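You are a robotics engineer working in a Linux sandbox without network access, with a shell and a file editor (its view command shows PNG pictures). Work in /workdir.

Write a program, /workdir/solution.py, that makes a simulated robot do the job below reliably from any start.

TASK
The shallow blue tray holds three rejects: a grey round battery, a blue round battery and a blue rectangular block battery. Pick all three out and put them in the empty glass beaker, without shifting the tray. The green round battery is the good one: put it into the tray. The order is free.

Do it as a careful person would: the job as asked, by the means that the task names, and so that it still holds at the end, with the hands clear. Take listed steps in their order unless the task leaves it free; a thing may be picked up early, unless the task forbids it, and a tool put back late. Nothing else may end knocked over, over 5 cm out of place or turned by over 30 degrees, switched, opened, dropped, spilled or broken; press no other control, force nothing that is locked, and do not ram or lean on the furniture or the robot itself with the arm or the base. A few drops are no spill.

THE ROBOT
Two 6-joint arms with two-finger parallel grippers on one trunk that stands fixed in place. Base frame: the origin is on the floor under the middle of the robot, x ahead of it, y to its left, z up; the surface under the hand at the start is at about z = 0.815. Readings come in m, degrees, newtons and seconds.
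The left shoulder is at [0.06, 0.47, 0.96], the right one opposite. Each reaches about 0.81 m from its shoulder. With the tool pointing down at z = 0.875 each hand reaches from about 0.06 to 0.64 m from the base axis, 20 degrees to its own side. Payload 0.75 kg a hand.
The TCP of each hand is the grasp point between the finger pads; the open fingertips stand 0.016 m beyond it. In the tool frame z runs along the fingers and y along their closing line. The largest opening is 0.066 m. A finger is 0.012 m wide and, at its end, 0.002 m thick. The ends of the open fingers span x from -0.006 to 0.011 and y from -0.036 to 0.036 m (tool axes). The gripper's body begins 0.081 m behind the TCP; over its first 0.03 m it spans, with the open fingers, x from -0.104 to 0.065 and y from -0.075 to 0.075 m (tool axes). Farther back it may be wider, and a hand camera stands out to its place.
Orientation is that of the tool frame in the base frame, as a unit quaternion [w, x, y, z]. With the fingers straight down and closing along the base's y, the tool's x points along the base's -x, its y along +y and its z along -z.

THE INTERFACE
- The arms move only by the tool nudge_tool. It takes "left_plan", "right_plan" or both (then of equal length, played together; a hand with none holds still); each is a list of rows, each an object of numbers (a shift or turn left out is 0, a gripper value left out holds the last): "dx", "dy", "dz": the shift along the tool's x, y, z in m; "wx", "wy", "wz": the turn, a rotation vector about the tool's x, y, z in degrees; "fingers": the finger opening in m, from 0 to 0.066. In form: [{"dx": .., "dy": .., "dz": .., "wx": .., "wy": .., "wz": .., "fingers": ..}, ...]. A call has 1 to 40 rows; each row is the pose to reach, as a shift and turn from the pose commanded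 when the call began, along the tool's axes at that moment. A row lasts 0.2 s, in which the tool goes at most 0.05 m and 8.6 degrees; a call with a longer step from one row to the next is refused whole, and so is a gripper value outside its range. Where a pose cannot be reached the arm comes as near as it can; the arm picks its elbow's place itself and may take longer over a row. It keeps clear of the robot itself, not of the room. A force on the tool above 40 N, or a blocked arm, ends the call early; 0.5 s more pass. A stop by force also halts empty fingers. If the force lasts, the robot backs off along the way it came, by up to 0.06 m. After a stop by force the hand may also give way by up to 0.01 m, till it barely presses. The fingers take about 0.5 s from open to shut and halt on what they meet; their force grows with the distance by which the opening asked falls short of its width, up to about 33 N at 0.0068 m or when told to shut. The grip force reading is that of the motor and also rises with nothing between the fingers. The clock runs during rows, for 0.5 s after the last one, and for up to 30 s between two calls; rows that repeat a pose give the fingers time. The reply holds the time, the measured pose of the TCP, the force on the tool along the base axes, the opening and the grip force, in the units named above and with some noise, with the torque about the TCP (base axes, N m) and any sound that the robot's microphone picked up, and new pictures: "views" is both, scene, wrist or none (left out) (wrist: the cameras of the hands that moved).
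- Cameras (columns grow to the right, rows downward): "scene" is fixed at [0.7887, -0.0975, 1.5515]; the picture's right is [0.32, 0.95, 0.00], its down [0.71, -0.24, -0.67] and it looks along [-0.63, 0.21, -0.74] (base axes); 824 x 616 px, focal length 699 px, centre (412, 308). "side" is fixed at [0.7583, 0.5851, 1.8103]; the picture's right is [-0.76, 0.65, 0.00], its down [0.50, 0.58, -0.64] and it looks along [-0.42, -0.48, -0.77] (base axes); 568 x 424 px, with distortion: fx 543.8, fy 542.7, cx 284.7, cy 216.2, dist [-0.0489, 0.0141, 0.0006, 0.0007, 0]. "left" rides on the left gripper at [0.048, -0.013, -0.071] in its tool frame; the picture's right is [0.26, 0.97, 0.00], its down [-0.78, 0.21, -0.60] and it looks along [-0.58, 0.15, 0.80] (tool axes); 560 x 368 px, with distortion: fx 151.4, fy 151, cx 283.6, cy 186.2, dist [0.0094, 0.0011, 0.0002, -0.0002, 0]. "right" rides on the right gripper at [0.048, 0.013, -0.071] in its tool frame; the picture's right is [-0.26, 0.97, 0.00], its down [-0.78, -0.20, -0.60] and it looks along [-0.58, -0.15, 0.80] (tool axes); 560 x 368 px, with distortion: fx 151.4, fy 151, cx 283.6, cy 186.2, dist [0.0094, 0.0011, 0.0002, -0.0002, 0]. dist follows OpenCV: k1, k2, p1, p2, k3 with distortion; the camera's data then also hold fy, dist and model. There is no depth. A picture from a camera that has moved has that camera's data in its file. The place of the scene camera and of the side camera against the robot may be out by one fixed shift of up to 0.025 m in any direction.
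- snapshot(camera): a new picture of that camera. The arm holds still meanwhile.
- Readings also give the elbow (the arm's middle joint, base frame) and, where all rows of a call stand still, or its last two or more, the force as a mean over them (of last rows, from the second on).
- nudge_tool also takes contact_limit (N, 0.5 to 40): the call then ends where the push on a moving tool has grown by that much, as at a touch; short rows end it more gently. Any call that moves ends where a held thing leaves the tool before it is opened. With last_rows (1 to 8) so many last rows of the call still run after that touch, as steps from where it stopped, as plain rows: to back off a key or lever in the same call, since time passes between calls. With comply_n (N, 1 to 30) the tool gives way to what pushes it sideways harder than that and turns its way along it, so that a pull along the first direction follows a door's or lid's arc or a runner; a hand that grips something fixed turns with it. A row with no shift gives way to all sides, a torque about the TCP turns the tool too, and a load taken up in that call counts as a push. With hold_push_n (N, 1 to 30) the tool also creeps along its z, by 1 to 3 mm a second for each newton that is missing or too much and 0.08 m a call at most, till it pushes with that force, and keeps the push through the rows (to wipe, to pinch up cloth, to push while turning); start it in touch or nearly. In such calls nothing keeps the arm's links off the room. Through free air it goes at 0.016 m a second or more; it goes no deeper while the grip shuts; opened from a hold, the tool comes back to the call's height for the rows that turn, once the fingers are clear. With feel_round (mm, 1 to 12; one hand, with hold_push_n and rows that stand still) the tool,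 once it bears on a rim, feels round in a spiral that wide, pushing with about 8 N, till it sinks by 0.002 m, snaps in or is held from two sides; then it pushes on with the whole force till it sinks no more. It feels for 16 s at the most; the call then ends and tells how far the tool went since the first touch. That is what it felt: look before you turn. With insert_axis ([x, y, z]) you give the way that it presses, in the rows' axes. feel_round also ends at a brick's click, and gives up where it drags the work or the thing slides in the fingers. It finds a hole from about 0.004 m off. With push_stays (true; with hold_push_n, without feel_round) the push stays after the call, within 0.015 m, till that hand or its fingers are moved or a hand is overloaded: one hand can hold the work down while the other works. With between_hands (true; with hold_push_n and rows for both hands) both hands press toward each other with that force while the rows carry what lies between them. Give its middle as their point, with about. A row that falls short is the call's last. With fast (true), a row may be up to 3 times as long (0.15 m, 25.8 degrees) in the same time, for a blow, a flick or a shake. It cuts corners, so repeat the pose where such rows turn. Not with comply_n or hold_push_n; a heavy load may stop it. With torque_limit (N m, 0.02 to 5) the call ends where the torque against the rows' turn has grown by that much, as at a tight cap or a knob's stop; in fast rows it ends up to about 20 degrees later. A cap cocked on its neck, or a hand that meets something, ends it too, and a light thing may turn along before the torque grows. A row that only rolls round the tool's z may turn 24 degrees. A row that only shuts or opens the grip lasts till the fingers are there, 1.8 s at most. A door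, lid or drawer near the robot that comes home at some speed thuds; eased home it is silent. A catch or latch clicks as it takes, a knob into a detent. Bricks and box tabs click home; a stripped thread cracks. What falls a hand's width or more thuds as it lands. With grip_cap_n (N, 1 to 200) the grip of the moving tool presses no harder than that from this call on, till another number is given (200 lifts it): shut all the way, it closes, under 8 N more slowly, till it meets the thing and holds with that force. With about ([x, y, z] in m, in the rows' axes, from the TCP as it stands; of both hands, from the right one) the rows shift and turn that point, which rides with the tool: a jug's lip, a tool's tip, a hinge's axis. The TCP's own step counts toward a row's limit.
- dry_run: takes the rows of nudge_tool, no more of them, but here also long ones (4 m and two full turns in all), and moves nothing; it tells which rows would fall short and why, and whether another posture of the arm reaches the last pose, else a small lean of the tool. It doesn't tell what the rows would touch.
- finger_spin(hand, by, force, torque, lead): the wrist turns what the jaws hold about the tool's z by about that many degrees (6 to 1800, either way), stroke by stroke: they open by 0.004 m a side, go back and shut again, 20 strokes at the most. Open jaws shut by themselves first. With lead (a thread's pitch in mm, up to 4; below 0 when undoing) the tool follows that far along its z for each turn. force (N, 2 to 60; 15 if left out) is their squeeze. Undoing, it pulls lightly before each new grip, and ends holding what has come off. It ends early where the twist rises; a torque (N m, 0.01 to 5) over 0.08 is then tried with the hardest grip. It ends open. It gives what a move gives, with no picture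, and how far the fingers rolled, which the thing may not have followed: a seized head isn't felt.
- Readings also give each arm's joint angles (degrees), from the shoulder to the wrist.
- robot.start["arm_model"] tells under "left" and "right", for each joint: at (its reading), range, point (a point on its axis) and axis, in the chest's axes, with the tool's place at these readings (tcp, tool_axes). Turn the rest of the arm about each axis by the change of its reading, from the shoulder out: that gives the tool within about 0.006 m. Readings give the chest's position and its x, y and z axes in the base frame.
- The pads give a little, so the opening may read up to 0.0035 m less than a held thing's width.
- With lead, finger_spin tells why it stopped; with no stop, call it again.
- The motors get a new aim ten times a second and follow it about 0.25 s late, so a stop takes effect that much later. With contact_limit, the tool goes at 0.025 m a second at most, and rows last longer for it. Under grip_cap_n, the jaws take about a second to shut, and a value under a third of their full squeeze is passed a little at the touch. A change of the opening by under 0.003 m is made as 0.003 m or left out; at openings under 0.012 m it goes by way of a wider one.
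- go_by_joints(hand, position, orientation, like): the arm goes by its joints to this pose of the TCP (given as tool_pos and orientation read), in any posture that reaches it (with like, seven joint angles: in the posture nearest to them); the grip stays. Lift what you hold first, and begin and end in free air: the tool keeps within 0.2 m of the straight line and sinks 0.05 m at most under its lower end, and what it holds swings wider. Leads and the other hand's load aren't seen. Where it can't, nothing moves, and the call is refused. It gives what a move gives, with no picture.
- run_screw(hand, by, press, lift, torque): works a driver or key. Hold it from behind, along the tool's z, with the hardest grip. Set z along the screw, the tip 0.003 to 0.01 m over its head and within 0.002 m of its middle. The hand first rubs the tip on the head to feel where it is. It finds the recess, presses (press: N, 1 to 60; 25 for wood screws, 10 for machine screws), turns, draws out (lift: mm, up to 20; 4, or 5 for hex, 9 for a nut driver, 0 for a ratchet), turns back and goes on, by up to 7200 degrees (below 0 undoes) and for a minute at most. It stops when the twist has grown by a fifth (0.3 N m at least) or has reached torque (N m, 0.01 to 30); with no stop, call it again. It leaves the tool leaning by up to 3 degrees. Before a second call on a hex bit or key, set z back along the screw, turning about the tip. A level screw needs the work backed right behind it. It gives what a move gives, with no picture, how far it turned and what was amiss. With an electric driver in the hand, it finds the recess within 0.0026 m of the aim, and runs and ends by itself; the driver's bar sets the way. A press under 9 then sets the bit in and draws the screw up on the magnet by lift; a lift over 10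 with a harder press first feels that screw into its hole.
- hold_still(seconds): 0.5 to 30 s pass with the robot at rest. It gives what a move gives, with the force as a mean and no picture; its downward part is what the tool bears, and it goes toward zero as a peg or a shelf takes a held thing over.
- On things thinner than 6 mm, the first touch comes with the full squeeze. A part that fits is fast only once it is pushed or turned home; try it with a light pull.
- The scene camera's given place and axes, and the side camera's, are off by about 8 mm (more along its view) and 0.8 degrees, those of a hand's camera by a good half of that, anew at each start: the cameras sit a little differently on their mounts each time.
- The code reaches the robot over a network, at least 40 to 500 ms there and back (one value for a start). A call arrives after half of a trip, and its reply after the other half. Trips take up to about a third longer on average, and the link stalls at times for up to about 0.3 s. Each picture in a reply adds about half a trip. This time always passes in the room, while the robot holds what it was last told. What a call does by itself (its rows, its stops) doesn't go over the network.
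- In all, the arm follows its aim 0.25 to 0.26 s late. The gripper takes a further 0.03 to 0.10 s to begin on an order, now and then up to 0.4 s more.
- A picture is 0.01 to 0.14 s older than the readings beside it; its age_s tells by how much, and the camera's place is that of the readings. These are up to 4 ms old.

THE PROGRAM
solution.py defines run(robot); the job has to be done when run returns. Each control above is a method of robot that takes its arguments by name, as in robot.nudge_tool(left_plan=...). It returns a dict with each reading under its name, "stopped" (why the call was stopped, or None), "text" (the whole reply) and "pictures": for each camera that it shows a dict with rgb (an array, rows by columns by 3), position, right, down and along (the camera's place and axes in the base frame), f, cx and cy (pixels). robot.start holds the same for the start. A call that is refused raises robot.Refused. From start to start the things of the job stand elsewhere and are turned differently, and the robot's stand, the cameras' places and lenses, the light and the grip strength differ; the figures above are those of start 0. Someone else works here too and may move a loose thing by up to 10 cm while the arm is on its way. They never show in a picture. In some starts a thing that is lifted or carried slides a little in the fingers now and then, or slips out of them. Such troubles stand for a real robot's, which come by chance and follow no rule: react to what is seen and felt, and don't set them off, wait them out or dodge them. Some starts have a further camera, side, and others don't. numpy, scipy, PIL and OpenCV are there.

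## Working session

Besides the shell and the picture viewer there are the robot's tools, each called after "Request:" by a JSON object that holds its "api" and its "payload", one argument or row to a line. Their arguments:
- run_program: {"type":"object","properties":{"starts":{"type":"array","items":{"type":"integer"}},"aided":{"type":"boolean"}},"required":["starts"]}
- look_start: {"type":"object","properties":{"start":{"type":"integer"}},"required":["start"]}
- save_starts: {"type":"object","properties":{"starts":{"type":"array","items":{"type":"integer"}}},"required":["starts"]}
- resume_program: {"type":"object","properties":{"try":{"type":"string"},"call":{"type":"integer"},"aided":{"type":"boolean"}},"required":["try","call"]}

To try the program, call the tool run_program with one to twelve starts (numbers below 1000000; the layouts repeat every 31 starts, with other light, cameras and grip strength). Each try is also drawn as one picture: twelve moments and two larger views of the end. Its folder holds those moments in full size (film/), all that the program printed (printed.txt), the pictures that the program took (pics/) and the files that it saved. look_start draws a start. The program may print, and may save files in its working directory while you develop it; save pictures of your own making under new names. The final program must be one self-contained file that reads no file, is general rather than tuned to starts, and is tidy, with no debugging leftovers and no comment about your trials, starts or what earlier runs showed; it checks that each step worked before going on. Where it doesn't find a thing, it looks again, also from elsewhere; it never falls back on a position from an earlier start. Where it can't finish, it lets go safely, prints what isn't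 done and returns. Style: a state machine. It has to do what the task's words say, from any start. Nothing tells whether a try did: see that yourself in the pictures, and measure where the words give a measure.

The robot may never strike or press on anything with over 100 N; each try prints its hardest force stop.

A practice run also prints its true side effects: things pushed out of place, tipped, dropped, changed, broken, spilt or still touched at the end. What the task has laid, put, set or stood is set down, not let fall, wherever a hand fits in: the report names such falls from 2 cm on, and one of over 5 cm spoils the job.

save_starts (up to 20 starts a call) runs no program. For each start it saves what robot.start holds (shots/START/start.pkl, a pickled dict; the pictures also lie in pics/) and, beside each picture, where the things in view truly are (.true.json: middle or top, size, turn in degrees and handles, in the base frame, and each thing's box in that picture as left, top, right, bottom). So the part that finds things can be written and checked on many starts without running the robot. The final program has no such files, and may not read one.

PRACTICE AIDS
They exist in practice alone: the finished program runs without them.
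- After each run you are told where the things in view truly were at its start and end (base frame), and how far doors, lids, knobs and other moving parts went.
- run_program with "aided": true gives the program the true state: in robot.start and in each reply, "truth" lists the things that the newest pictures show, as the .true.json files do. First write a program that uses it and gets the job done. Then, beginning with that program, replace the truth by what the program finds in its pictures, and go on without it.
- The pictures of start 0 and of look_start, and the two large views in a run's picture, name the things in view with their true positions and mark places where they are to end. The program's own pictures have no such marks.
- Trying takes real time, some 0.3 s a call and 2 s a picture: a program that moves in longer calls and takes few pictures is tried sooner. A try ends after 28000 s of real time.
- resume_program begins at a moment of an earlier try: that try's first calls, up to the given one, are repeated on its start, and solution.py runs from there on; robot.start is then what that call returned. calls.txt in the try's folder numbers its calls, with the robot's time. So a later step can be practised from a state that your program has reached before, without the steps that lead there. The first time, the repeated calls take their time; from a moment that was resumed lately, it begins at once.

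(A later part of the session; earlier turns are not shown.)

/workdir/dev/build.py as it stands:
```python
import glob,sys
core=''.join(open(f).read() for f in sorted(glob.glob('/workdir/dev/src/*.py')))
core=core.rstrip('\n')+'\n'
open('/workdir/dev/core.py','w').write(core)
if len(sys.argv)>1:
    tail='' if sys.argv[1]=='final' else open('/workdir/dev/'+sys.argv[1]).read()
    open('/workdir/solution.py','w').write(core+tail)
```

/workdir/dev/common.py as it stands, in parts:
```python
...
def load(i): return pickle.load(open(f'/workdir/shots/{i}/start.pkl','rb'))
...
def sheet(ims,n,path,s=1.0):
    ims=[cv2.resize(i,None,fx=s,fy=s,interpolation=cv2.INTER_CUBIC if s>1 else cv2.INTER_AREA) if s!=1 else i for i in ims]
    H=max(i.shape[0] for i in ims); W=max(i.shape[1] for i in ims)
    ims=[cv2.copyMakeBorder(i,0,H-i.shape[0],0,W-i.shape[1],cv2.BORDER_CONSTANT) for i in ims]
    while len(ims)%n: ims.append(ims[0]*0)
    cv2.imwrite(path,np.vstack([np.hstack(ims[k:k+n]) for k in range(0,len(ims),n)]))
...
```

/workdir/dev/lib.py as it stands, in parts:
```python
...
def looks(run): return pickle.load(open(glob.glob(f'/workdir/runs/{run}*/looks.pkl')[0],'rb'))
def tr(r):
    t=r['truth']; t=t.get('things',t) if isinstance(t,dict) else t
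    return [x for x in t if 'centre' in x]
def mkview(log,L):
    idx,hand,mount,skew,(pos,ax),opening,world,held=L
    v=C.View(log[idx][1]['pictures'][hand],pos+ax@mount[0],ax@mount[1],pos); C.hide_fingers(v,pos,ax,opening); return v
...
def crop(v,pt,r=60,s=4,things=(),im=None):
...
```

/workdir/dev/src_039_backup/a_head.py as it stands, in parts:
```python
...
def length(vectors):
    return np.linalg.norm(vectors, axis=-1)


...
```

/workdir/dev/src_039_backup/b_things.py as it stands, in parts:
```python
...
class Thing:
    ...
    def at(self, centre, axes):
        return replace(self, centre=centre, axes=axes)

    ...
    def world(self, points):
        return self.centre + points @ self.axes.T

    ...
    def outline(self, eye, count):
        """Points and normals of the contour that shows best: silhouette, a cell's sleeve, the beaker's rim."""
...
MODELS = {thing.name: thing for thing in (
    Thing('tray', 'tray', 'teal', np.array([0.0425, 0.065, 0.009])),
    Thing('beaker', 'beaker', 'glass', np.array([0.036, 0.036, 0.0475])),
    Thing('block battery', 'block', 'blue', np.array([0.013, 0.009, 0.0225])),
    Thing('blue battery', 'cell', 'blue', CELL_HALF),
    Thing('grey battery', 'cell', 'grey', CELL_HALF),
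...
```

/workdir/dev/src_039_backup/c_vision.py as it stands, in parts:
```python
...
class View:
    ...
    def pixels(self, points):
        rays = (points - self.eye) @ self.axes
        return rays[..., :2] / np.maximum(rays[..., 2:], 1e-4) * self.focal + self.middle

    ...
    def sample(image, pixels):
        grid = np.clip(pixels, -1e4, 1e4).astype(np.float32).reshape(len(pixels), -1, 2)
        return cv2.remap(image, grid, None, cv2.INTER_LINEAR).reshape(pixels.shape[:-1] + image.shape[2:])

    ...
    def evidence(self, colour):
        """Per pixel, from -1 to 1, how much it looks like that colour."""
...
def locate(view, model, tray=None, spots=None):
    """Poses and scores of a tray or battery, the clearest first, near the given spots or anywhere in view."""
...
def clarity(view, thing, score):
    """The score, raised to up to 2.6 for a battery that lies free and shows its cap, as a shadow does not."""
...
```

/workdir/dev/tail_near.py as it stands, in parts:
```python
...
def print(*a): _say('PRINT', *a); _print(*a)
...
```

```bash
cd /workdir/dev; cat lib.py | head -60; cat tail.py; cat tail_near.py; cat t39.py; ls -d /workdir/*/ | head -20; ls /workdir/tries 2>/dev/null | tail -20
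```

```text
from common import *; import core as C
np.set_printoptions(suppress=True,precision=1,linewidth=200)
def looks(run): return pickle.load(open(glob.glob(f'/workdir/runs/{run}*/looks.pkl')[0],'rb'))
def tr(r):
    t=r['truth']; t=t.get('things',t) if isinstance(t,dict) else t
    return [x for x in t if 'centre' in x]
def mkview(log,L):
    idx,hand,mount,skew,(pos,ax),opening,world,held=L
    v=C.View(log[idx][1]['pictures'][hand],pos+ax@mount[0],ax@mount[1],pos); C.hide_fingers(v,pos,ax,opening); return v
def img(v,s=1): 
    im=(np.clip(v.rgb[:,:,::-1]*0.85,0,1)**0.8*255).astype(np.uint8)
    return cv2.resize(im,None,fx=s,fy=s,interpolation=cv2.INTER_CUBIC) if s!=1 else im.copy()
def crop(v,pt,r=60,s=4,things=(),im=None):
    u=v.pixels(np.array(pt)[None])[0].round().astype(int)
    M=np.array([[s,0,(r-u[0])*s],[0,s,(r-u[1])*s]],float)
    im=cv2.warpAffine(img(v) if im is None else im,M,(2*r*s,2*r*s),flags=cv2.INTER_CUBIC)
    for t,c in things:
        for p in v.pixels(t.outline(v.eye,48)[0]):
            q=M@np.r_[p,1]
            if abs(q).max()<5000: cv2.circle(im,(int(q[0]*8),int(q[1]*8)),8,c,-1,cv2.LINE_AA,3)
    return im
def ev(v,c): return cv2.cvtColor(((v.evidence(c)*v.clear+1)*127).astype(np.uint8),cv2.COLOR_GRAY2BGR)
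def label(im,t): cv2.putText(im,str(t),(4,16),0,0.55,(0,255,255),2); return im


# ======== dev logging (not in the final program)
import pickle as _pk, time as _tm, traceback as _tb
_LOG, _TXT = [], []
class _Spy:
    def __init__(s, r): s._r = r; s.start = r.start; s.Refused = r.Refused; _LOG.append(('start', r.start, None)); s.t = 0
    def __getattr__(s, n):
        f = getattr(s._r, n)
        def call(**k):
            r = f(**k); s.t = r.get('t', s.t); _LOG.append((n, r, {a: b for a, b in k.items() if not a.endswith('plan')})); return r
        return call
def _say(*a): _TXT.append(f'[{len(_LOG)-1}] ' + ' '.join(map(str, a)))
def _mm(v): return np.round(np.asarray(v) * 1000, 1)
def _wrap(owner, name, after):
    f = getattr(owner, name) if not isinstance(owner, dict) else owner[name]
    def g(*a, **k):
        r = f(*a, **k); after(r, *a, **k); return r
    if isinstance(owner, dict): owner[name] = g
    else: setattr(owner, name, g)
def _yaw(t): return round(float(np.degrees(np.arctan2(t.axes[1, 0], t.axes[0, 0]))), 1)
def _truth(name):
    for _, r, _k in _LOG[::-1]:
        t = r.get('truth')
        if t:
            t = t.get('things', t) if isinstance(t, dict) else t
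            return [x for x in t if 'centre' in x and name in x['name']]
    return []
for _s in State:
    if _s is not State.DONE:
        _wrap(Job, _s.name.lower(), lambda r, j, _s=_s: _say('==', _s.name, '->', r.name, j.arm.name, j.battery, 't', round(j.robot.t), 'w', j.arm.opening,
              '' if _s.name not in ('CHOOSE', 'CARRY') or not j.plan else f'cost {j.plan.cost:.1f} lean {np.degrees(np.arccos(min(1,-j.plan.axes[2,2]))):.0f} roll {np.degrees(np.arcsin(j.plan.axes[2,1])):.0f}',
              '' if _s.name not in ('GRASP', 'RELEASE', 'VERIFY') else [(x['name'][:7], x['centre']) for n in ('tray', 'beaker') for x in _truth(n)]))
_wrap(globals(), 'refine', lambda r, v, t, sp: _say('  refine', t.name, _mm(r[0].centre), _yaw(r[0]), 'moved', _mm(r[0].centre - t.centre)[:2], 'skew', np.round(r[1] * [1000, 57.3, 57.3], 1), 'share', round(r[2], 2)))
_wrap(Job, 'accept', lambda r, j, v, t, sc, l: _say('  accept', t.name, round(float(sc), 2), r, 'armskew', np.round(j.arm.skew * [1000, 57.3, 57.3], 1)))
_wrap(globals(), 'calibrate_mount', lambda r, p, h: _say('  mount', h, _mm(r[0] - nominal_mount(h)[0]), round(r[2], 2)))
_wrap(Arm, 'creep', lambda r, a, p, ax, rise, **k: _say('  creep', rise, 'off', _mm(a.tip() - p - ax @ TIP), 'lean', round(float(np.degrees(length(turn_vector(ax.T @ a.pose()[1])))), 1), 'lag', np.round((a.aim - a.q) / DEG, 2), a.rising))
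_LAST = []
_wrap(Arm, 'line_up', lambda r, a, p, ax: (_LAST.append(p + ax @ TIP), _say('  line_up', r, 'off', _mm(a.tip() - p - ax @ TIP), 'lag', np.round((a.aim - a.q) / DEG, 2), a.rising)))
_wrap(Arm, 'sink', lambda r, a, h: _say('  sink left', _mm(r), 'off', _mm(a.tip() - _LAST[-1]) if _LAST else None, 'lag', np.round(a.lag[:, 1] / DEG, 2), 'STUCK' if r > 0.0016 else ''))
_wrap(Arm, 'settle', lambda r, a, h: _say('  settled', _mm(r)))
_wrap(Arm, 'travel', lambda r, a, p, ax, **k: _say('  travel', a.name, _mm(p).round(), 'miss', _mm(a.pose()[0] - p), 'lag', np.round((a.aim - a.q) / DEG, 2), a.rising))
_wrap(Arm, 'lift_off', lambda r, a, *k: _say('  lift lag', np.round((a.aim - a.q) / DEG, 2), k, _mm(a.tip() - _LAST[-1]) if k else ''))
_wrap(Arm, 'restate', lambda r, a, aim: _say('  restate', a.name, np.round((a.aim - a.q) / DEG, 2)))
_LOOKS = []
_wrap(Job, 'view', lambda r, j: _LOOKS.append((len(_LOG) - 1, j.arm.name, j.arm.mount, j.arm.skew.copy(), j.arm.pose(), j.arm.opening,
      {n: (t.centre, t.axes) for n, t in j.world.items()}, None if j.arm.held is None else (j.arm.held.name, j.arm.held.centre, j.arm.held.axes))))
_print = print
def print(*a): _say('PRINT', *a); _print(*a)
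_run = run
def run(robot):
    np.set_printoptions(suppress=True, linewidth=200)
    spy = _Spy(robot)
    try: _run(spy)
    except Exception: print(_tb.format_exc())
    open('trace.txt', 'w').write('\n'.join(_TXT) + '\n'); _pk.dump(_LOG, open('log.pkl', 'wb')); _pk.dump(_LOOKS, open('looks.pkl', 'wb'))


# ======== dev logging (not in the final program)
import pickle as _pk, time as _tm, traceback as _tb
_LOG, _TXT = [], []
class _Spy:
    def __init__(s, r): s._r = r; s.start = r.start; s.Refused = r.Refused; _LOG.append(('start', r.start, None)); s.t = 0
    def __getattr__(s, n):
        f = getattr(s._r, n)
        def call(**k):
            r = f(**k); s.t = r.get('t', s.t); _LOG.append((n, r, {a: b for a, b in k.items() if not a.endswith('plan')})); return r
        return call
def _say(*a): _TXT.append(f'[{len(_LOG)-1}] ' + ' '.join(map(str, a)))
def _mm(v): return np.round(np.asarray(v) * 1000, 1)
def _wrap(owner, name, after):
    f = getattr(owner, name) if not isinstance(owner, dict) else owner[name]
    def g(*a, **k):
        r = f(*a, **k); after(r, *a, **k); return r
    if isinstance(owner, dict): owner[name] = g
    else: setattr(owner, name, g)
def _yaw(t): return round(float(np.degrees(np.arctan2(t.axes[1, 0], t.axes[0, 0]))), 1)
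def _truth(name):
    for _, r, _k in _LOG[::-1]:
        t = r.get('truth')
        if t:
            t = t.get('things', t) if isinstance(t, dict) else t
            return [x for x in t if 'centre' in x and name in x['name']]
    return []
for _s in State:
    if _s is not State.DONE:
        _wrap(Job, _s.name.lower(), lambda r, j, _s=_s: _say('==', _s.name, '->', r.name, j.arm.name, j.battery, 't', round(j.robot.t), 'w', j.arm.opening,
              '' if _s.name not in ('CHOOSE', 'CARRY') or not j.plan else f'cost {j.plan.cost:.1f} lean {np.degrees(np.arccos(min(1,-j.plan.axes[2,2]))):.0f} roll {np.degrees(np.arcsin(j.plan.axes[2,1])):.0f}',
              '' if _s.name not in ('GRASP', 'RELEASE', 'VERIFY') else [(x['name'][:7], x['centre']) for n in ('tray', 'beaker') for x in _truth(n)]))
_wrap(globals(), 'refine', lambda r, v, t, sp: _say('  refine', t.name, _mm(r[0].centre), _yaw(r[0]), 'moved', _mm(r[0].centre - t.centre)[:2], 'skew', np.round(r[1] * [1000, 57.3, 57.3], 1), 'share', round(r[2], 2)))
_wrap(Job, 'accept', lambda r, j, v, t, sc, l: _say('  accept', t.name, round(float(sc), 2), r, 'armskew', np.round(j.arm.skew * [1000, 57.3, 57.3], 1)))
_wrap(globals(), 'calibrate_mount', lambda r, p, h: _say('  mount', h, _mm(r[0] - nominal_mount(h)[0]), round(r[2], 2)))
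_wrap(Arm, 'creep', lambda r, a, p, ax, rise, **k: _say('  creep', rise, 'off', _mm(a.tip() - p - ax @ TIP), 'lean', round(float(np.degrees(length(turn_vector(ax.T @ a.pose()[1])))), 1), 'lag', np.round((a.aim - a.q) / DEG, 2), a.rising))
_LAST = []
_wrap(Arm, 'line_up', lambda r, a, p, ax: (_LAST.append(p + ax @ TIP), _say('  line_up', r, 'off', _mm(a.tip() - p - ax @ TIP), 'lag', np.round((a.aim - a.q) / DEG, 2), a.rising)))
_wrap(Arm, 'sink', lambda r, a, h: _say('  sink left', _mm(r), 'off', _mm(a.tip() - _LAST[-1]) if _LAST else None, 'lag', np.round(a.lag[:, 1] / DEG, 2), 'STUCK' if r > 0.0016 else ''))
_wrap(Arm, 'settle', lambda r, a, h: _say('  settled', _mm(r)))
_wrap(Arm, 'travel', lambda r, a, p, ax, **k: _say('  travel', a.name, _mm(p).round(), 'miss', _mm(a.pose()[0] - p), 'lag', np.round((a.aim - a.q) / DEG, 2), a.rising))
_wrap(Arm, 'lift_off', lambda r, a, *k: _say('  lift lag', np.round((a.aim - a.q) / DEG, 2), k, _mm(a.tip() - _LAST[-1]) if k else ''))
_wrap(Arm, 'restate', lambda r, a, aim: _say('  restate', a.name, np.round((a.aim - a.q) / DEG, 2)))
_LOOKS = []
_wrap(Job, 'view', lambda r, j: _LOOKS.append((len(_LOG) - 1, j.arm.name, j.arm.mount, j.arm.skew.copy(), j.arm.pose(), j.arm.opening,
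      {n: (t.centre, t.axes) for n, t in j.world.items()}, None if j.arm.held is None else (j.arm.held.name, j.arm.held.centre, j.arm.held.axes))))
_print = print
def print(*a): _say('PRINT', *a); _print(*a)
_run = run
def run(robot):
    np.set_printoptions(suppress=True, linewidth=200)
    spy = _Spy(robot)
    try: _run(spy)
    except Exception: print(_tb.format_exc())
    open('trace.txt', 'w').write('\n'.join(_TXT) + '\n'); _pk.dump(_LOG, open('log.pkl', 'wb')); _pk.dump(_LOOKS, open('looks.pkl', 'wb'))
_wrap(Job, 'note_clutter', lambda r, j, v, n, p: _say('  clutter', None if j.world[n].clutter is None else _mm(j.world[n].clutter.side_distance(j.world[n].world(j.world[n].corners())).min())))
_wrap(Clutter, 'lowered', lambda r, c: _say('  lowered', _mm(c.top - TABLE - 0.006)))
_init0 = Job.__init__
def _init(j, r): _init0(j, r); j.to_do = [GOOD]; j.laid = False
Job.__init__ = _init
_carry = Job.carry
def _near(j):
    if j.laid: return _carry(j)
    a = j.arm; rng = np.random.default_rng(int(abs(a.q.sum()) * 1e6))
    tray = np.array(_LOG[0][1]['truth'] and [x for x in _truth('battery tray')][0]['centre'])
    handle = Thing('h', 'cell', 'x', np.array([0.053, 0.016, 0.016]), np.r_[tray[:2] + [0.055, -0.18], TABLE + 0.016], about(Z, -84 * DEG))
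    spots = handle.centre * [1, 1, 0] + TABLE * Z + np.c_[rng.uniform(-.06, .02, 400), rng.uniform(-.08, .09, 400), np.zeros(400)]
    d = handle.distance(spots + 0.012 * Z, False); spots = spots[(d > 0.016) & (d < 0.026)][:12]
    plan = plan_set_down(a, a.held, spots, np.arange(len(spots)) * 2.0, [handle, j.world['tray'], j.world['beaker']])
    if plan is None: j.laid = True; print('no lay'); return _carry(j)
    a.travel(plan.position + 0.04 * Z, plan.axes); a.creep(plan.position, plan.axes, LAST_BIT); a.sink((plan.position + plan.axes @ TIP)[2])
    a.held = None; a.set_fingers(plan.opening); a.lift_off(); j.laid = True; j.world.clear()
    _say('LAID', _mm(handle.distance(plan.position + plan.axes @ TIP, False)))
    return State.SURVEY
Job.carry = _near
from t35 import *
ims=[]
for s in S:
    if s['name']==C.GOOD: continue
    v,t=view_of(s); w={n:C.MODELS[n].at(*p) for n,p in s['world'].items()}; w[t.name]=t
    rgb,_=top(v,t,step=0.00075)
    cl=C.find_clutter(v,t,w.values())
    if cl is None or cl.side_distance(t.world(t.corners())).min()>0.022: continue
    im=np.ascontiguousarray((np.clip(rgb[:,:,::-1]*0.85,0,1)*255).astype(np.uint8))
    m=cv2.resize((cl.gaps<0).astype(np.uint8)[::-1,::-1],im.shape[:2],interpolation=0)
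    cv2.drawContours(im,cv2.findContours(m,cv2.RETR_LIST,cv2.CHAIN_APPROX_NONE)[0],-1,(255,0,255),1)
    for th in w.values():
        for q in v.pixels(th.outline(v.eye,40)[0]):
            g=v.ground(q,C.TABLE+0.01); cv2.circle(im,(int(100-(g[1]-t.centre[1])/0.00075),int(100-(g[0]-t.centre[0])/0.00075)),1,(0,255,255),-1)
    cv2.putText(im,s['run']+' '+s['name'][:4],(2,11),0,0.4,(0,0,255),1); ims.append(im)
sheet(ims,7,'/workdir/out/a.png')
/workdir/dev/
/workdir/out/
/workdir/pics/
/workdir/runs/
/workdir/shots/
/workdir/start0/
```

```bash
cd /workdir/dev; cat t_false.py; cat common.py | head -40; ls /workdir/runs | sed 's/_start.*//' | uniq -c | tr '\n' ' '; grep -n "PRINT\|== " /workdir/runs/038_start25/trace.txt | cut -c1-150
```

```text
from lib import *
import os
from multiprocessing import Pool
runs=sorted(os.path.basename(os.path.dirname(p)) for p in glob.glob('/workdir/runs/01[1-9]*/looks.pkl'))
def one(run):
    log=pickle.load(open(f'/workdir/runs/{run}/log.pkl','rb')); LL=pickle.load(open(f'/workdir/runs/{run}/looks.pkl','rb'))
    out=[]; seen=[]
    for L in LL:
        idx,hand,mount,skew,(pos,ax),opening,world,held=L
        if hand not in (log[idx][1].get('pictures') or {}) or 'truth' not in log[idx][1]: continue
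        if opening<0.06 or pos[2]<0.96 or held: continue
        T=tr(log[idx][1]); bats=[np.array(x['centre']) for x in T if 'batter' in x['name'] and 'tray' not in x['name'] and 'charger' not in x['name'] and 'tester' not in x['name']]
        key=np.r_[pos,np.sum(bats,0) if bats else np.zeros(3)]
        if any(np.abs(key-k).max()<0.04 for k in seen): continue
        seen.append(key)
        v=mkview(log,L); tray=C.MODELS['tray'].at(*world['tray']) if 'tray' in world else None
        if 'beaker' in world:
            b=C.MODELS['beaker'].at(*world['beaker']); v.hide(b.world(b.corners()),0)
        for name in (*C.REJECTS,C.GOOD):
            got=[]
            for t,s in C.locate(v,C.MODELS[name],tray)[:4]:
                if s<0.35 or any(C.length(t.centre-g)<0.02 for g in got): continue
                got.append(t.centre)
                if tray is not None and tray.surrounds(t.centre): continue
                d=min([C.length((t.centre-b)[:2]) for b in bats]+[1])
                out.append((run,L,name,t.centre,t.axes,float(s),d,crop(v,t.centre,25,3,[(t,(0,0,255))])))
    return out
if __name__=='__main__':
    with Pool(2) as p: res=sum(p.map(one,runs),[])
    pickle.dump(res,open('/tmp/hits.pkl','wb'))
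    for name in (*C.REJECTS,C.GOOD):
        for ok in (1,0):
            s=[r[5] for r in res if r[2]==name and (r[6]<0.025)==ok]
            print(name,ok,len(s),np.round(np.percentile(s,[0,10,50,90,100])*100) if s else '')
import pickle, json, glob, sys, numpy as np, cv2
from scipy.spatial.transform import Rotation as Rot
def load(i): return pickle.load(open(f'/workdir/shots/{i}/start.pkl','rb'))
def truth(i,c): return json.load(open(f'/workdir/shots/{i}/pics/000_{c}.true.json'))['things']
def q2R(q): return Rot.from_quat([q[1],q[2],q[3],q[0]]).as_matrix()
def camR(p): 
    R=np.array([p['right'],p['down'],p['along']],float).T
    u,_,vt=np.linalg.svd(R); return u@vt
def K(p): return np.array([[p['f'],0,p['cx']],[0,p.get('fy',p['f']),p['cy']],[0,0,1.]])
def proj(p,X,R=None,t=None):
    R=camR(p) if R is None else R; t=np.array(p['position']) if t is None else t
    Xc=(np.asarray(X,float).reshape(-1,3)-t)@R
    return cv2.projectPoints(Xc,np.zeros(3),np.zeros(3),K(p),np.array(p.get('dist',np.zeros(5)),float))[0].reshape(-1,2)
def runlog(name): return pickle.load(open(glob.glob(f'/workdir/runs/{name}*/log.pkl')[0],'rb'))
def sheet(ims,n,path,s=1.0):
    ims=[cv2.resize(i,None,fx=s,fy=s,interpolation=cv2.INTER_CUBIC if s>1 else cv2.INTER_AREA) if s!=1 else i for i in ims]
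    H=max(i.shape[0] for i in ims); W=max(i.shape[1] for i in ims)
    ims=[cv2.copyMakeBorder(i,0,H-i.shape[0],0,W-i.shape[1],cv2.BORDER_CONSTANT) for i in ims]
    while len(ims)%n: ims.append(ims[0]*0)
    cv2.imwrite(path,np.vstack([np.hstack(ims[k:k+n]) for k in range(0,len(ims),n)]))
def bgr(p,label=None):
    im=p['rgb'][:,:,::-1].copy()
    if label is not None: cv2.putText(im,str(label),(5,20),0,0.6,(0,255,255),2)
    return im
      1 003       1 004       1 005       1 006       5 007       1 008       1 009       4 010       8 011       1 012       6 013       1 014       1 015       6 016       8 017       6 018       6 019       4 020       6 021       1 022       1 023       4 024       4 025       4 026      12 027       6 028       3 029      12 030      12 031      12 032      12 033       3 034       1 035       1 036       1 037       8 038 9:[8] == PREPARE -> SURVEY right None t 15 w 0.066  
21:[14] == SURVEY -> CHOOSE right None t 35 w 0.066  
23:[16] == CHOOSE -> APPROACH left green battery t 43 w 0.066 cost 4.5 lean 36 roll 5 
27:[19] == APPROACH -> GRASP left green battery t 50 w 0.034  
38:[30] == GRASP -> CARRY left green battery t 68 w 0.0124  [('battery', [0.54, 0.1, 0.824]), ('lab bea', [0.342, 0.03, 0.862])]
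58:[52] == SURVEY -> CHOOSE right green battery t 120 w 0.066  
59:[52] == CHOOSE -> APPROACH right green battery t 120 w 0.066 cost 19.8 lean 36 roll -4 
63:[56] == APPROACH -> GRASP right green battery t 130 w 0.0591  
73:[76] PRINT Setback: the fingers missed the green battery
74:[76] == GRASP -> SURVEY right green battery t 159 w 0.0584  [('battery', [0.54, 0.1, 0.824]), ('lab bea', [0.342, 0.03, 0.862])]
87:[85] == SURVEY -> CHOOSE right green battery t 189 w 0.0655  
89:[87] == CHOOSE -> APPROACH left green battery t 197 w 0.0655 cost 27.2 lean 41 roll 21 
93:[90] == APPROACH -> GRASP left green battery t 204 w 0.0232  
103:[102] PRINT Setback: grasp was cut short: stopped in row 3 (left hand): the force on the tool passed its limit at 40 N (the readings are from afte
105:[104] == RECOVER -> SURVEY left green battery t 225 w 0.0232  
128:[123] == SURVEY -> CHOOSE right green battery t 298 w 0.0655  
129:[123] == CHOOSE -> FINISH right green battery t 298 w 0.0655 cost 27.2 lean 41 roll 21 
131:[124] == FINISH -> DONE right green battery t 303 w 0.0655  
132:[124] PRINT Not done: the green battery is not in its place (it was not found).
```

```bash
cd /workdir/dev; cat > t40.py <<'E'
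from lib import *
import os
from multiprocessing import Pool
runs=sorted(os.path.basename(os.path.dirname(p)) for pat in ('01[1-9]','02*','03[4-8]') for p in glob.glob(f'/workdir/runs/{pat}*/looks.pkl'))
def one(run):
    try: log=pickle.load(open(f'/workdir/runs/{run}/log.pkl','rb')); LL=pickle.load(open(f'/workdir/runs/{run}/looks.pkl','rb'))
    except Exception as e: return []
    out=[]; seen=[]
    for L in LL:
        idx,hand,mount,skew,(pos,ax),opening,world,held=L
        if hand not in (log[idx][1].get('pictures') or {}) or 'truth' not in log[idx][1]: continue
        if opening<0.06 or pos[2]<0.96 or held: continue
        T=tr(log[idx][1]); bats=[np.array(x['centre']) for x in T if 'green' in x['name'] or 'good' in x['name']]
        key=np.r_[pos,np.sum(bats,0) if bats else np.zeros(3)]
        if any(np.abs(key-k).max()<0.02 for k in seen): continue
        seen.append(key)
        v=mkview(log,L); tray=C.MODELS['tray'].at(*world['tray']) if 'tray' in world else None
        got=[]
        for t,s in C.locate(v,C.MODELS[C.GOOD],tray)[:4]:
            if s<0.4 or any(C.length(t.centre-g)<0.02 for g in got): continue
            got.append(t.centre)
            d=min([C.length((t.centre-b)[:2]) for b in bats]+[1])
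            out.append((run,idx,t.centre,float(s),float(C.clarity(v,t,s)),d,crop(v,t.centre,25,3,[(t,(0,0,255))])))
    return out
if __name__=='__main__':
    log=pickle.load(open('/workdir/runs/038_start25/log.pkl','rb')); print([x['name'] for x in tr(log[0][1])])
    with Pool(2) as p: res=sum(p.map(one,runs),[])
    pickle.dump(res,open('/tmp/green.pkl','wb'))
    for ok in (1,0):
        s=np.array([r[3:5] for r in res if (r[5]<0.035)==ok])
        print(ok,len(s),np.round(np.percentile(s,[0,5,10,50,90,100],axis=0).T*100) if len(s) else '')
E
python build.py; time python t40.py
```

```text
['block battery', 'lab beaker', 'rechargeable battery', 'rechargeable battery', 'rechargeable battery', 'battery tray', 'cross screwdriver', 'tester spring contact']
1 0 
0 371 [[ 40.  46.  52.  86.  96.  99.]
 [ 39.  72.  99. 211. 249. 259.]]
real	0m27.083s
user	0m42.155s
sys	0m4.292s
```

```bash
cd /workdir/dev; python - <<'E'
import pickle
from lib import *
log=pickle.load(open('/workdir/runs/038_start25/log.pkl','rb'))
for x in tr(log[0][1]): print(x)
E
```

```text
{'name': 'block battery', 'centre': [0.549, 0.137, 0.843], 'size': [0.026, 0.018, 0.048], 'yaw': 0.0, 'tilt': 0, 'foot_top_z': [0.819, 0.867]}
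{'name': 'lab beaker', 'centre': [0.342, 0.03, 0.862], 'size': [0.075, 0.071, 0.095], 'yaw': -116.0, 'tilt': 0, 'foot_top_z': [0.815, 0.91]}
{'name': 'rechargeable battery', 'centre': [0.54, 0.066, 0.826], 'size': [0.05, 0.014, 0.014], 'yaw': 0.0, 'tilt': 0, 'foot_top_z': [0.819, 0.833]}
{'name': 'rechargeable battery', 'centre': [0.54, 0.098, 0.826], 'size': [0.05, 0.014, 0.014], 'yaw': 0.0, 'tilt': 0, 'foot_top_z': [0.819, 0.833]}
{'name': 'rechargeable battery', 'centre': [0.542, -0.037, 0.822], 'size': [0.05, 0.014, 0.014], 'yaw': -77.0, 'tilt': 0, 'foot_top_z': [0.815, 0.829]}
{'name': 'battery tray', 'centre': [0.54, 0.1, 0.824], 'size': [0.13, 0.085, 0.018], 'yaw': -90.0, 'tilt': 0, 'foot_top_z': [0.815, 0.833]}
{'name': 'cross screwdriver', 'centre': [0.6, -0.13, 0.83], 'size': [0.204, 0.034, 0.031], 'yaw': -84.0, 'tilt': 0, 'foot_top_z': [0.815, 0.846], 'handles': [[0.594, -0.074, 0.83]]}
{'name': 'tester spring contact', 'centre': [0.621, 0.207, 0.841], 'moves': 'slides', 'axis': [-0.99, 0.14, 0.0], 'now': -0.0, 'shut_open': [0.0, 0.004]}
```

```bash
cd /workdir/dev; python - <<'E'
import pickle
from lib import *
res=pickle.load(open('/tmp/green.pkl','rb'))
low=sorted([r for r in res if r[3]>0.58 and not (r[3]>0.72 and r[4]>1.65)],key=lambda r:-r[3])
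print(len(low), sum(r[3]>0.72 and r[4]>1.65 for r in res))
ims=[]
for r in low[:60]:
    im=r[6].copy(); cv2.putText(im,f'{r[3]:.2f} {r[4]:.2f}',(2,12),0,0.45,(0,0,255),1); cv2.putText(im,r[0].replace('start','')+f' {r[1]}',(2,145),0,0.4,(0,0,255),1); ims.append(im)
sheet(ims,10,'/workdir/out/a.png')
E
```

```text
63 253
```

View /workdir/out/a.png

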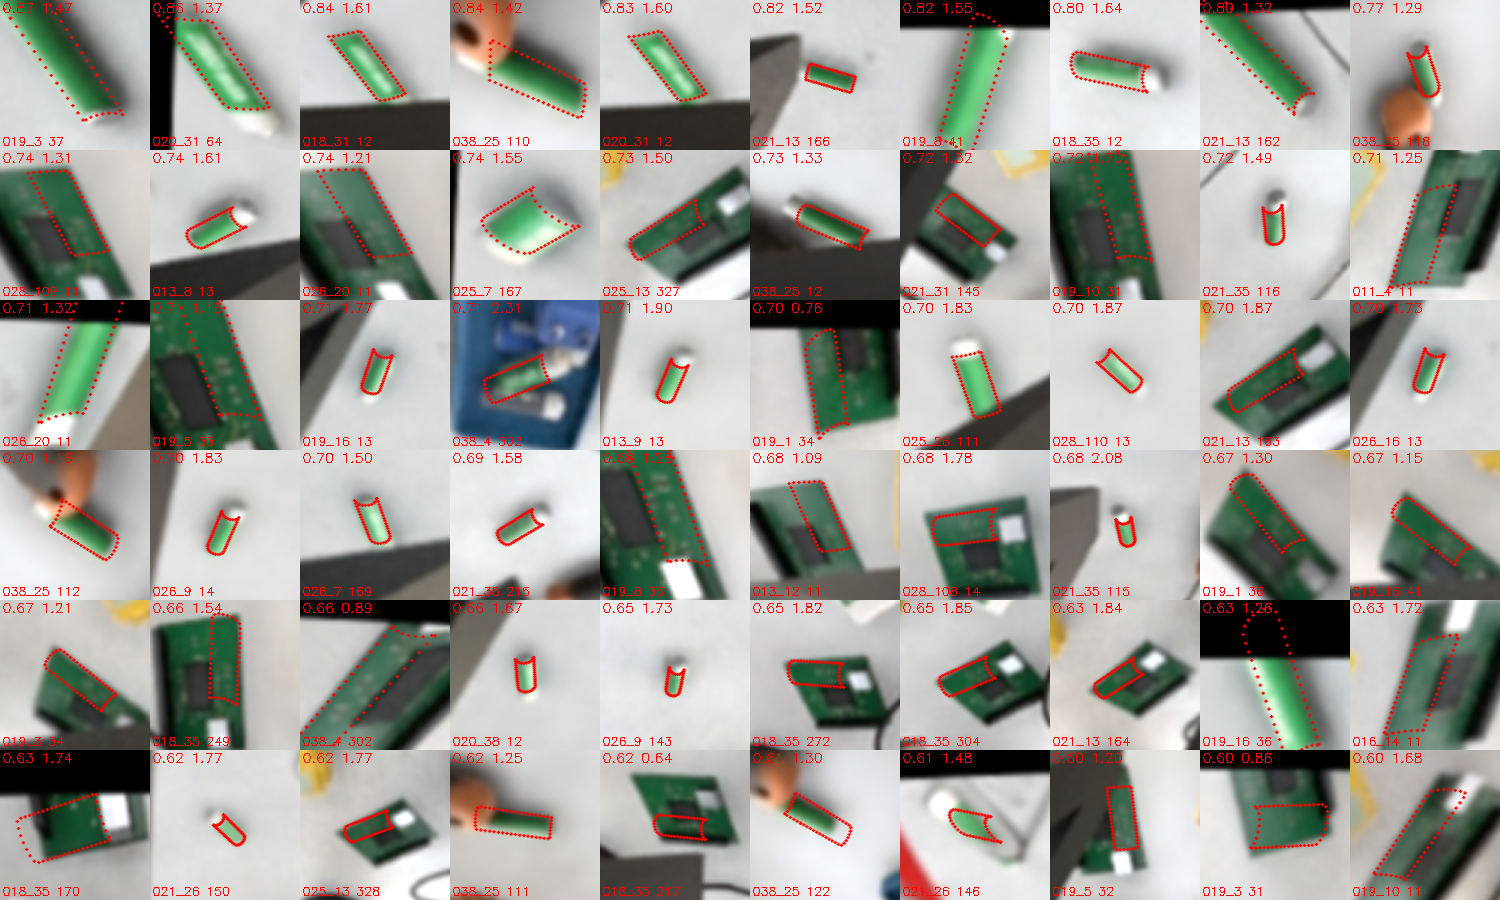

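```bash
cd /workdir/dev; python - <<'E'
import pickle
from lib import *
res=pickle.load(open('/tmp/green.pkl','rb'))
low=sorted([r for r in res if r[3]>0.72 and r[4]>1.65],key=lambda r:r[3])
ims=[]
for r in low[:40]:
    im=r[6].copy(); cv2.putText(im,f'{r[3]:.2f} {r[4]:.2f}',(2,12),0,0.45,(0,0,255),1); cv2.putText(im,r[0].replace('start','')+f' {r[1]}',(2,145),0,0.4,(0,0,255),1); ims.append(im)
sheet(ims,10,'/workdir/out/a.png')
E
```

```text
(no output)
```

View /workdir/out/a.png

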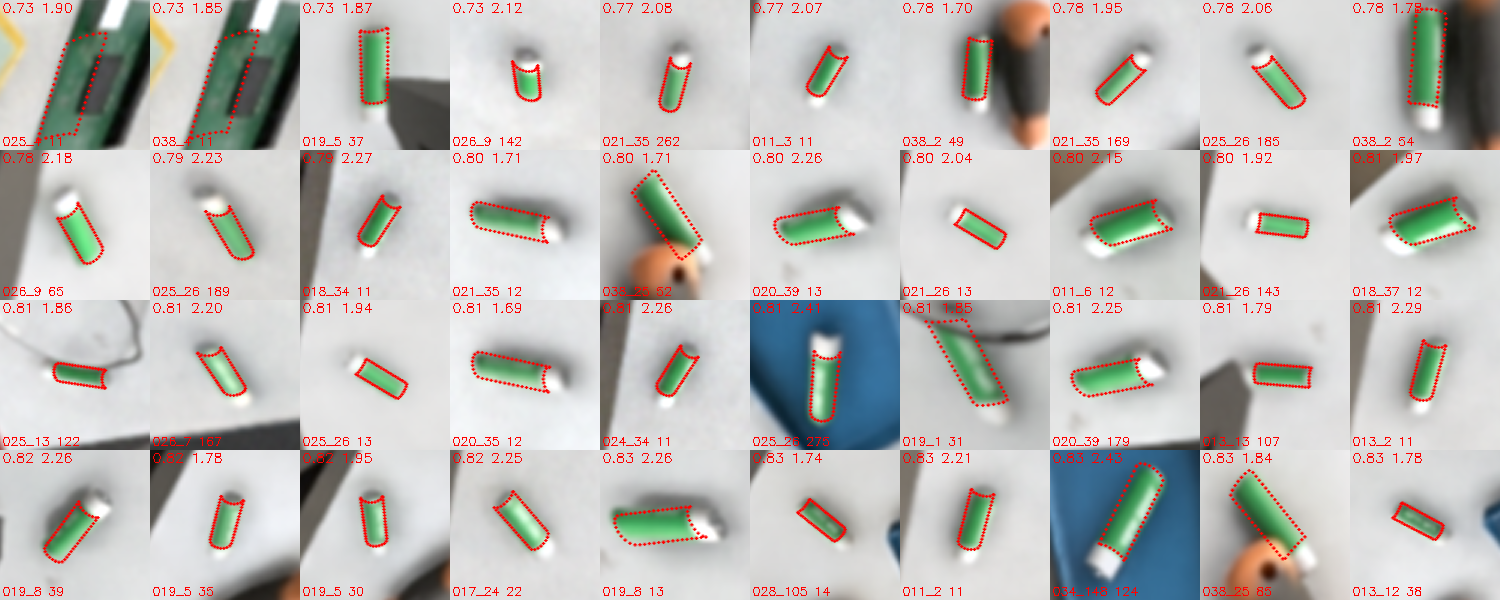

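```bash
cd /workdir/dev; python - <<'E'
s=open('t40.py').read()
s=s.replace("out.append((run,idx,t.centre,float(s),float(C.clarity(v,t,s)),d,","P,N=t.outline(v.eye,28); d=float((v.sample(v.evidence('green')*v.clear,v.pixels(np.vstack([P+g*N for g in (0.008,0.012)])))>0).mean())\n            out.append((run,idx,t.centre,float(s),float(C.clarity(v,t,s)),d,")
open('t40.py','w').write(s)
E
python t40.py >/dev/null; python - <<'E'
import sys; sys.path.insert(0,'/workdir/dev')
import pickle
from lib import *
res=[r for r in pickle.load(open('/tmp/green.pkl','rb')) if r[3]>0.55]
print(np.histogram([r[5] for r in res],[0,0.001,0.02,0.04,0.06,0.08,0.1,0.15,0.2,0.3,1]))
low=sorted([r for r in res if r[5]>0],key=lambda r:r[5])[:30]+sorted([r for r in res if r[5]==0],key=lambda r:r[4])[:20]
ims=[]
for r in low:
    im=r[6].copy(); cv2.putText(im,f'{r[3]:.2f} {r[4]:.2f} {r[5]:.2f}',(2,12),0,0.45,(0,0,255),1); cv2.putText(im,r[0].replace('start','')+f' {r[1]}',(2,145),0,0.4,(0,0,255),1); ims.append(im)
sheet(ims,10,'/workdir/out/a.png')
E
```

```text
(array([289,   2,   0,   0,   2,   0,   2,   2,  14,  12]), array([0. , 0. , 0. , 0. , 0.1, 0.1, 0.1, 0.1, 0.2, 0.3, 1. ]))
```

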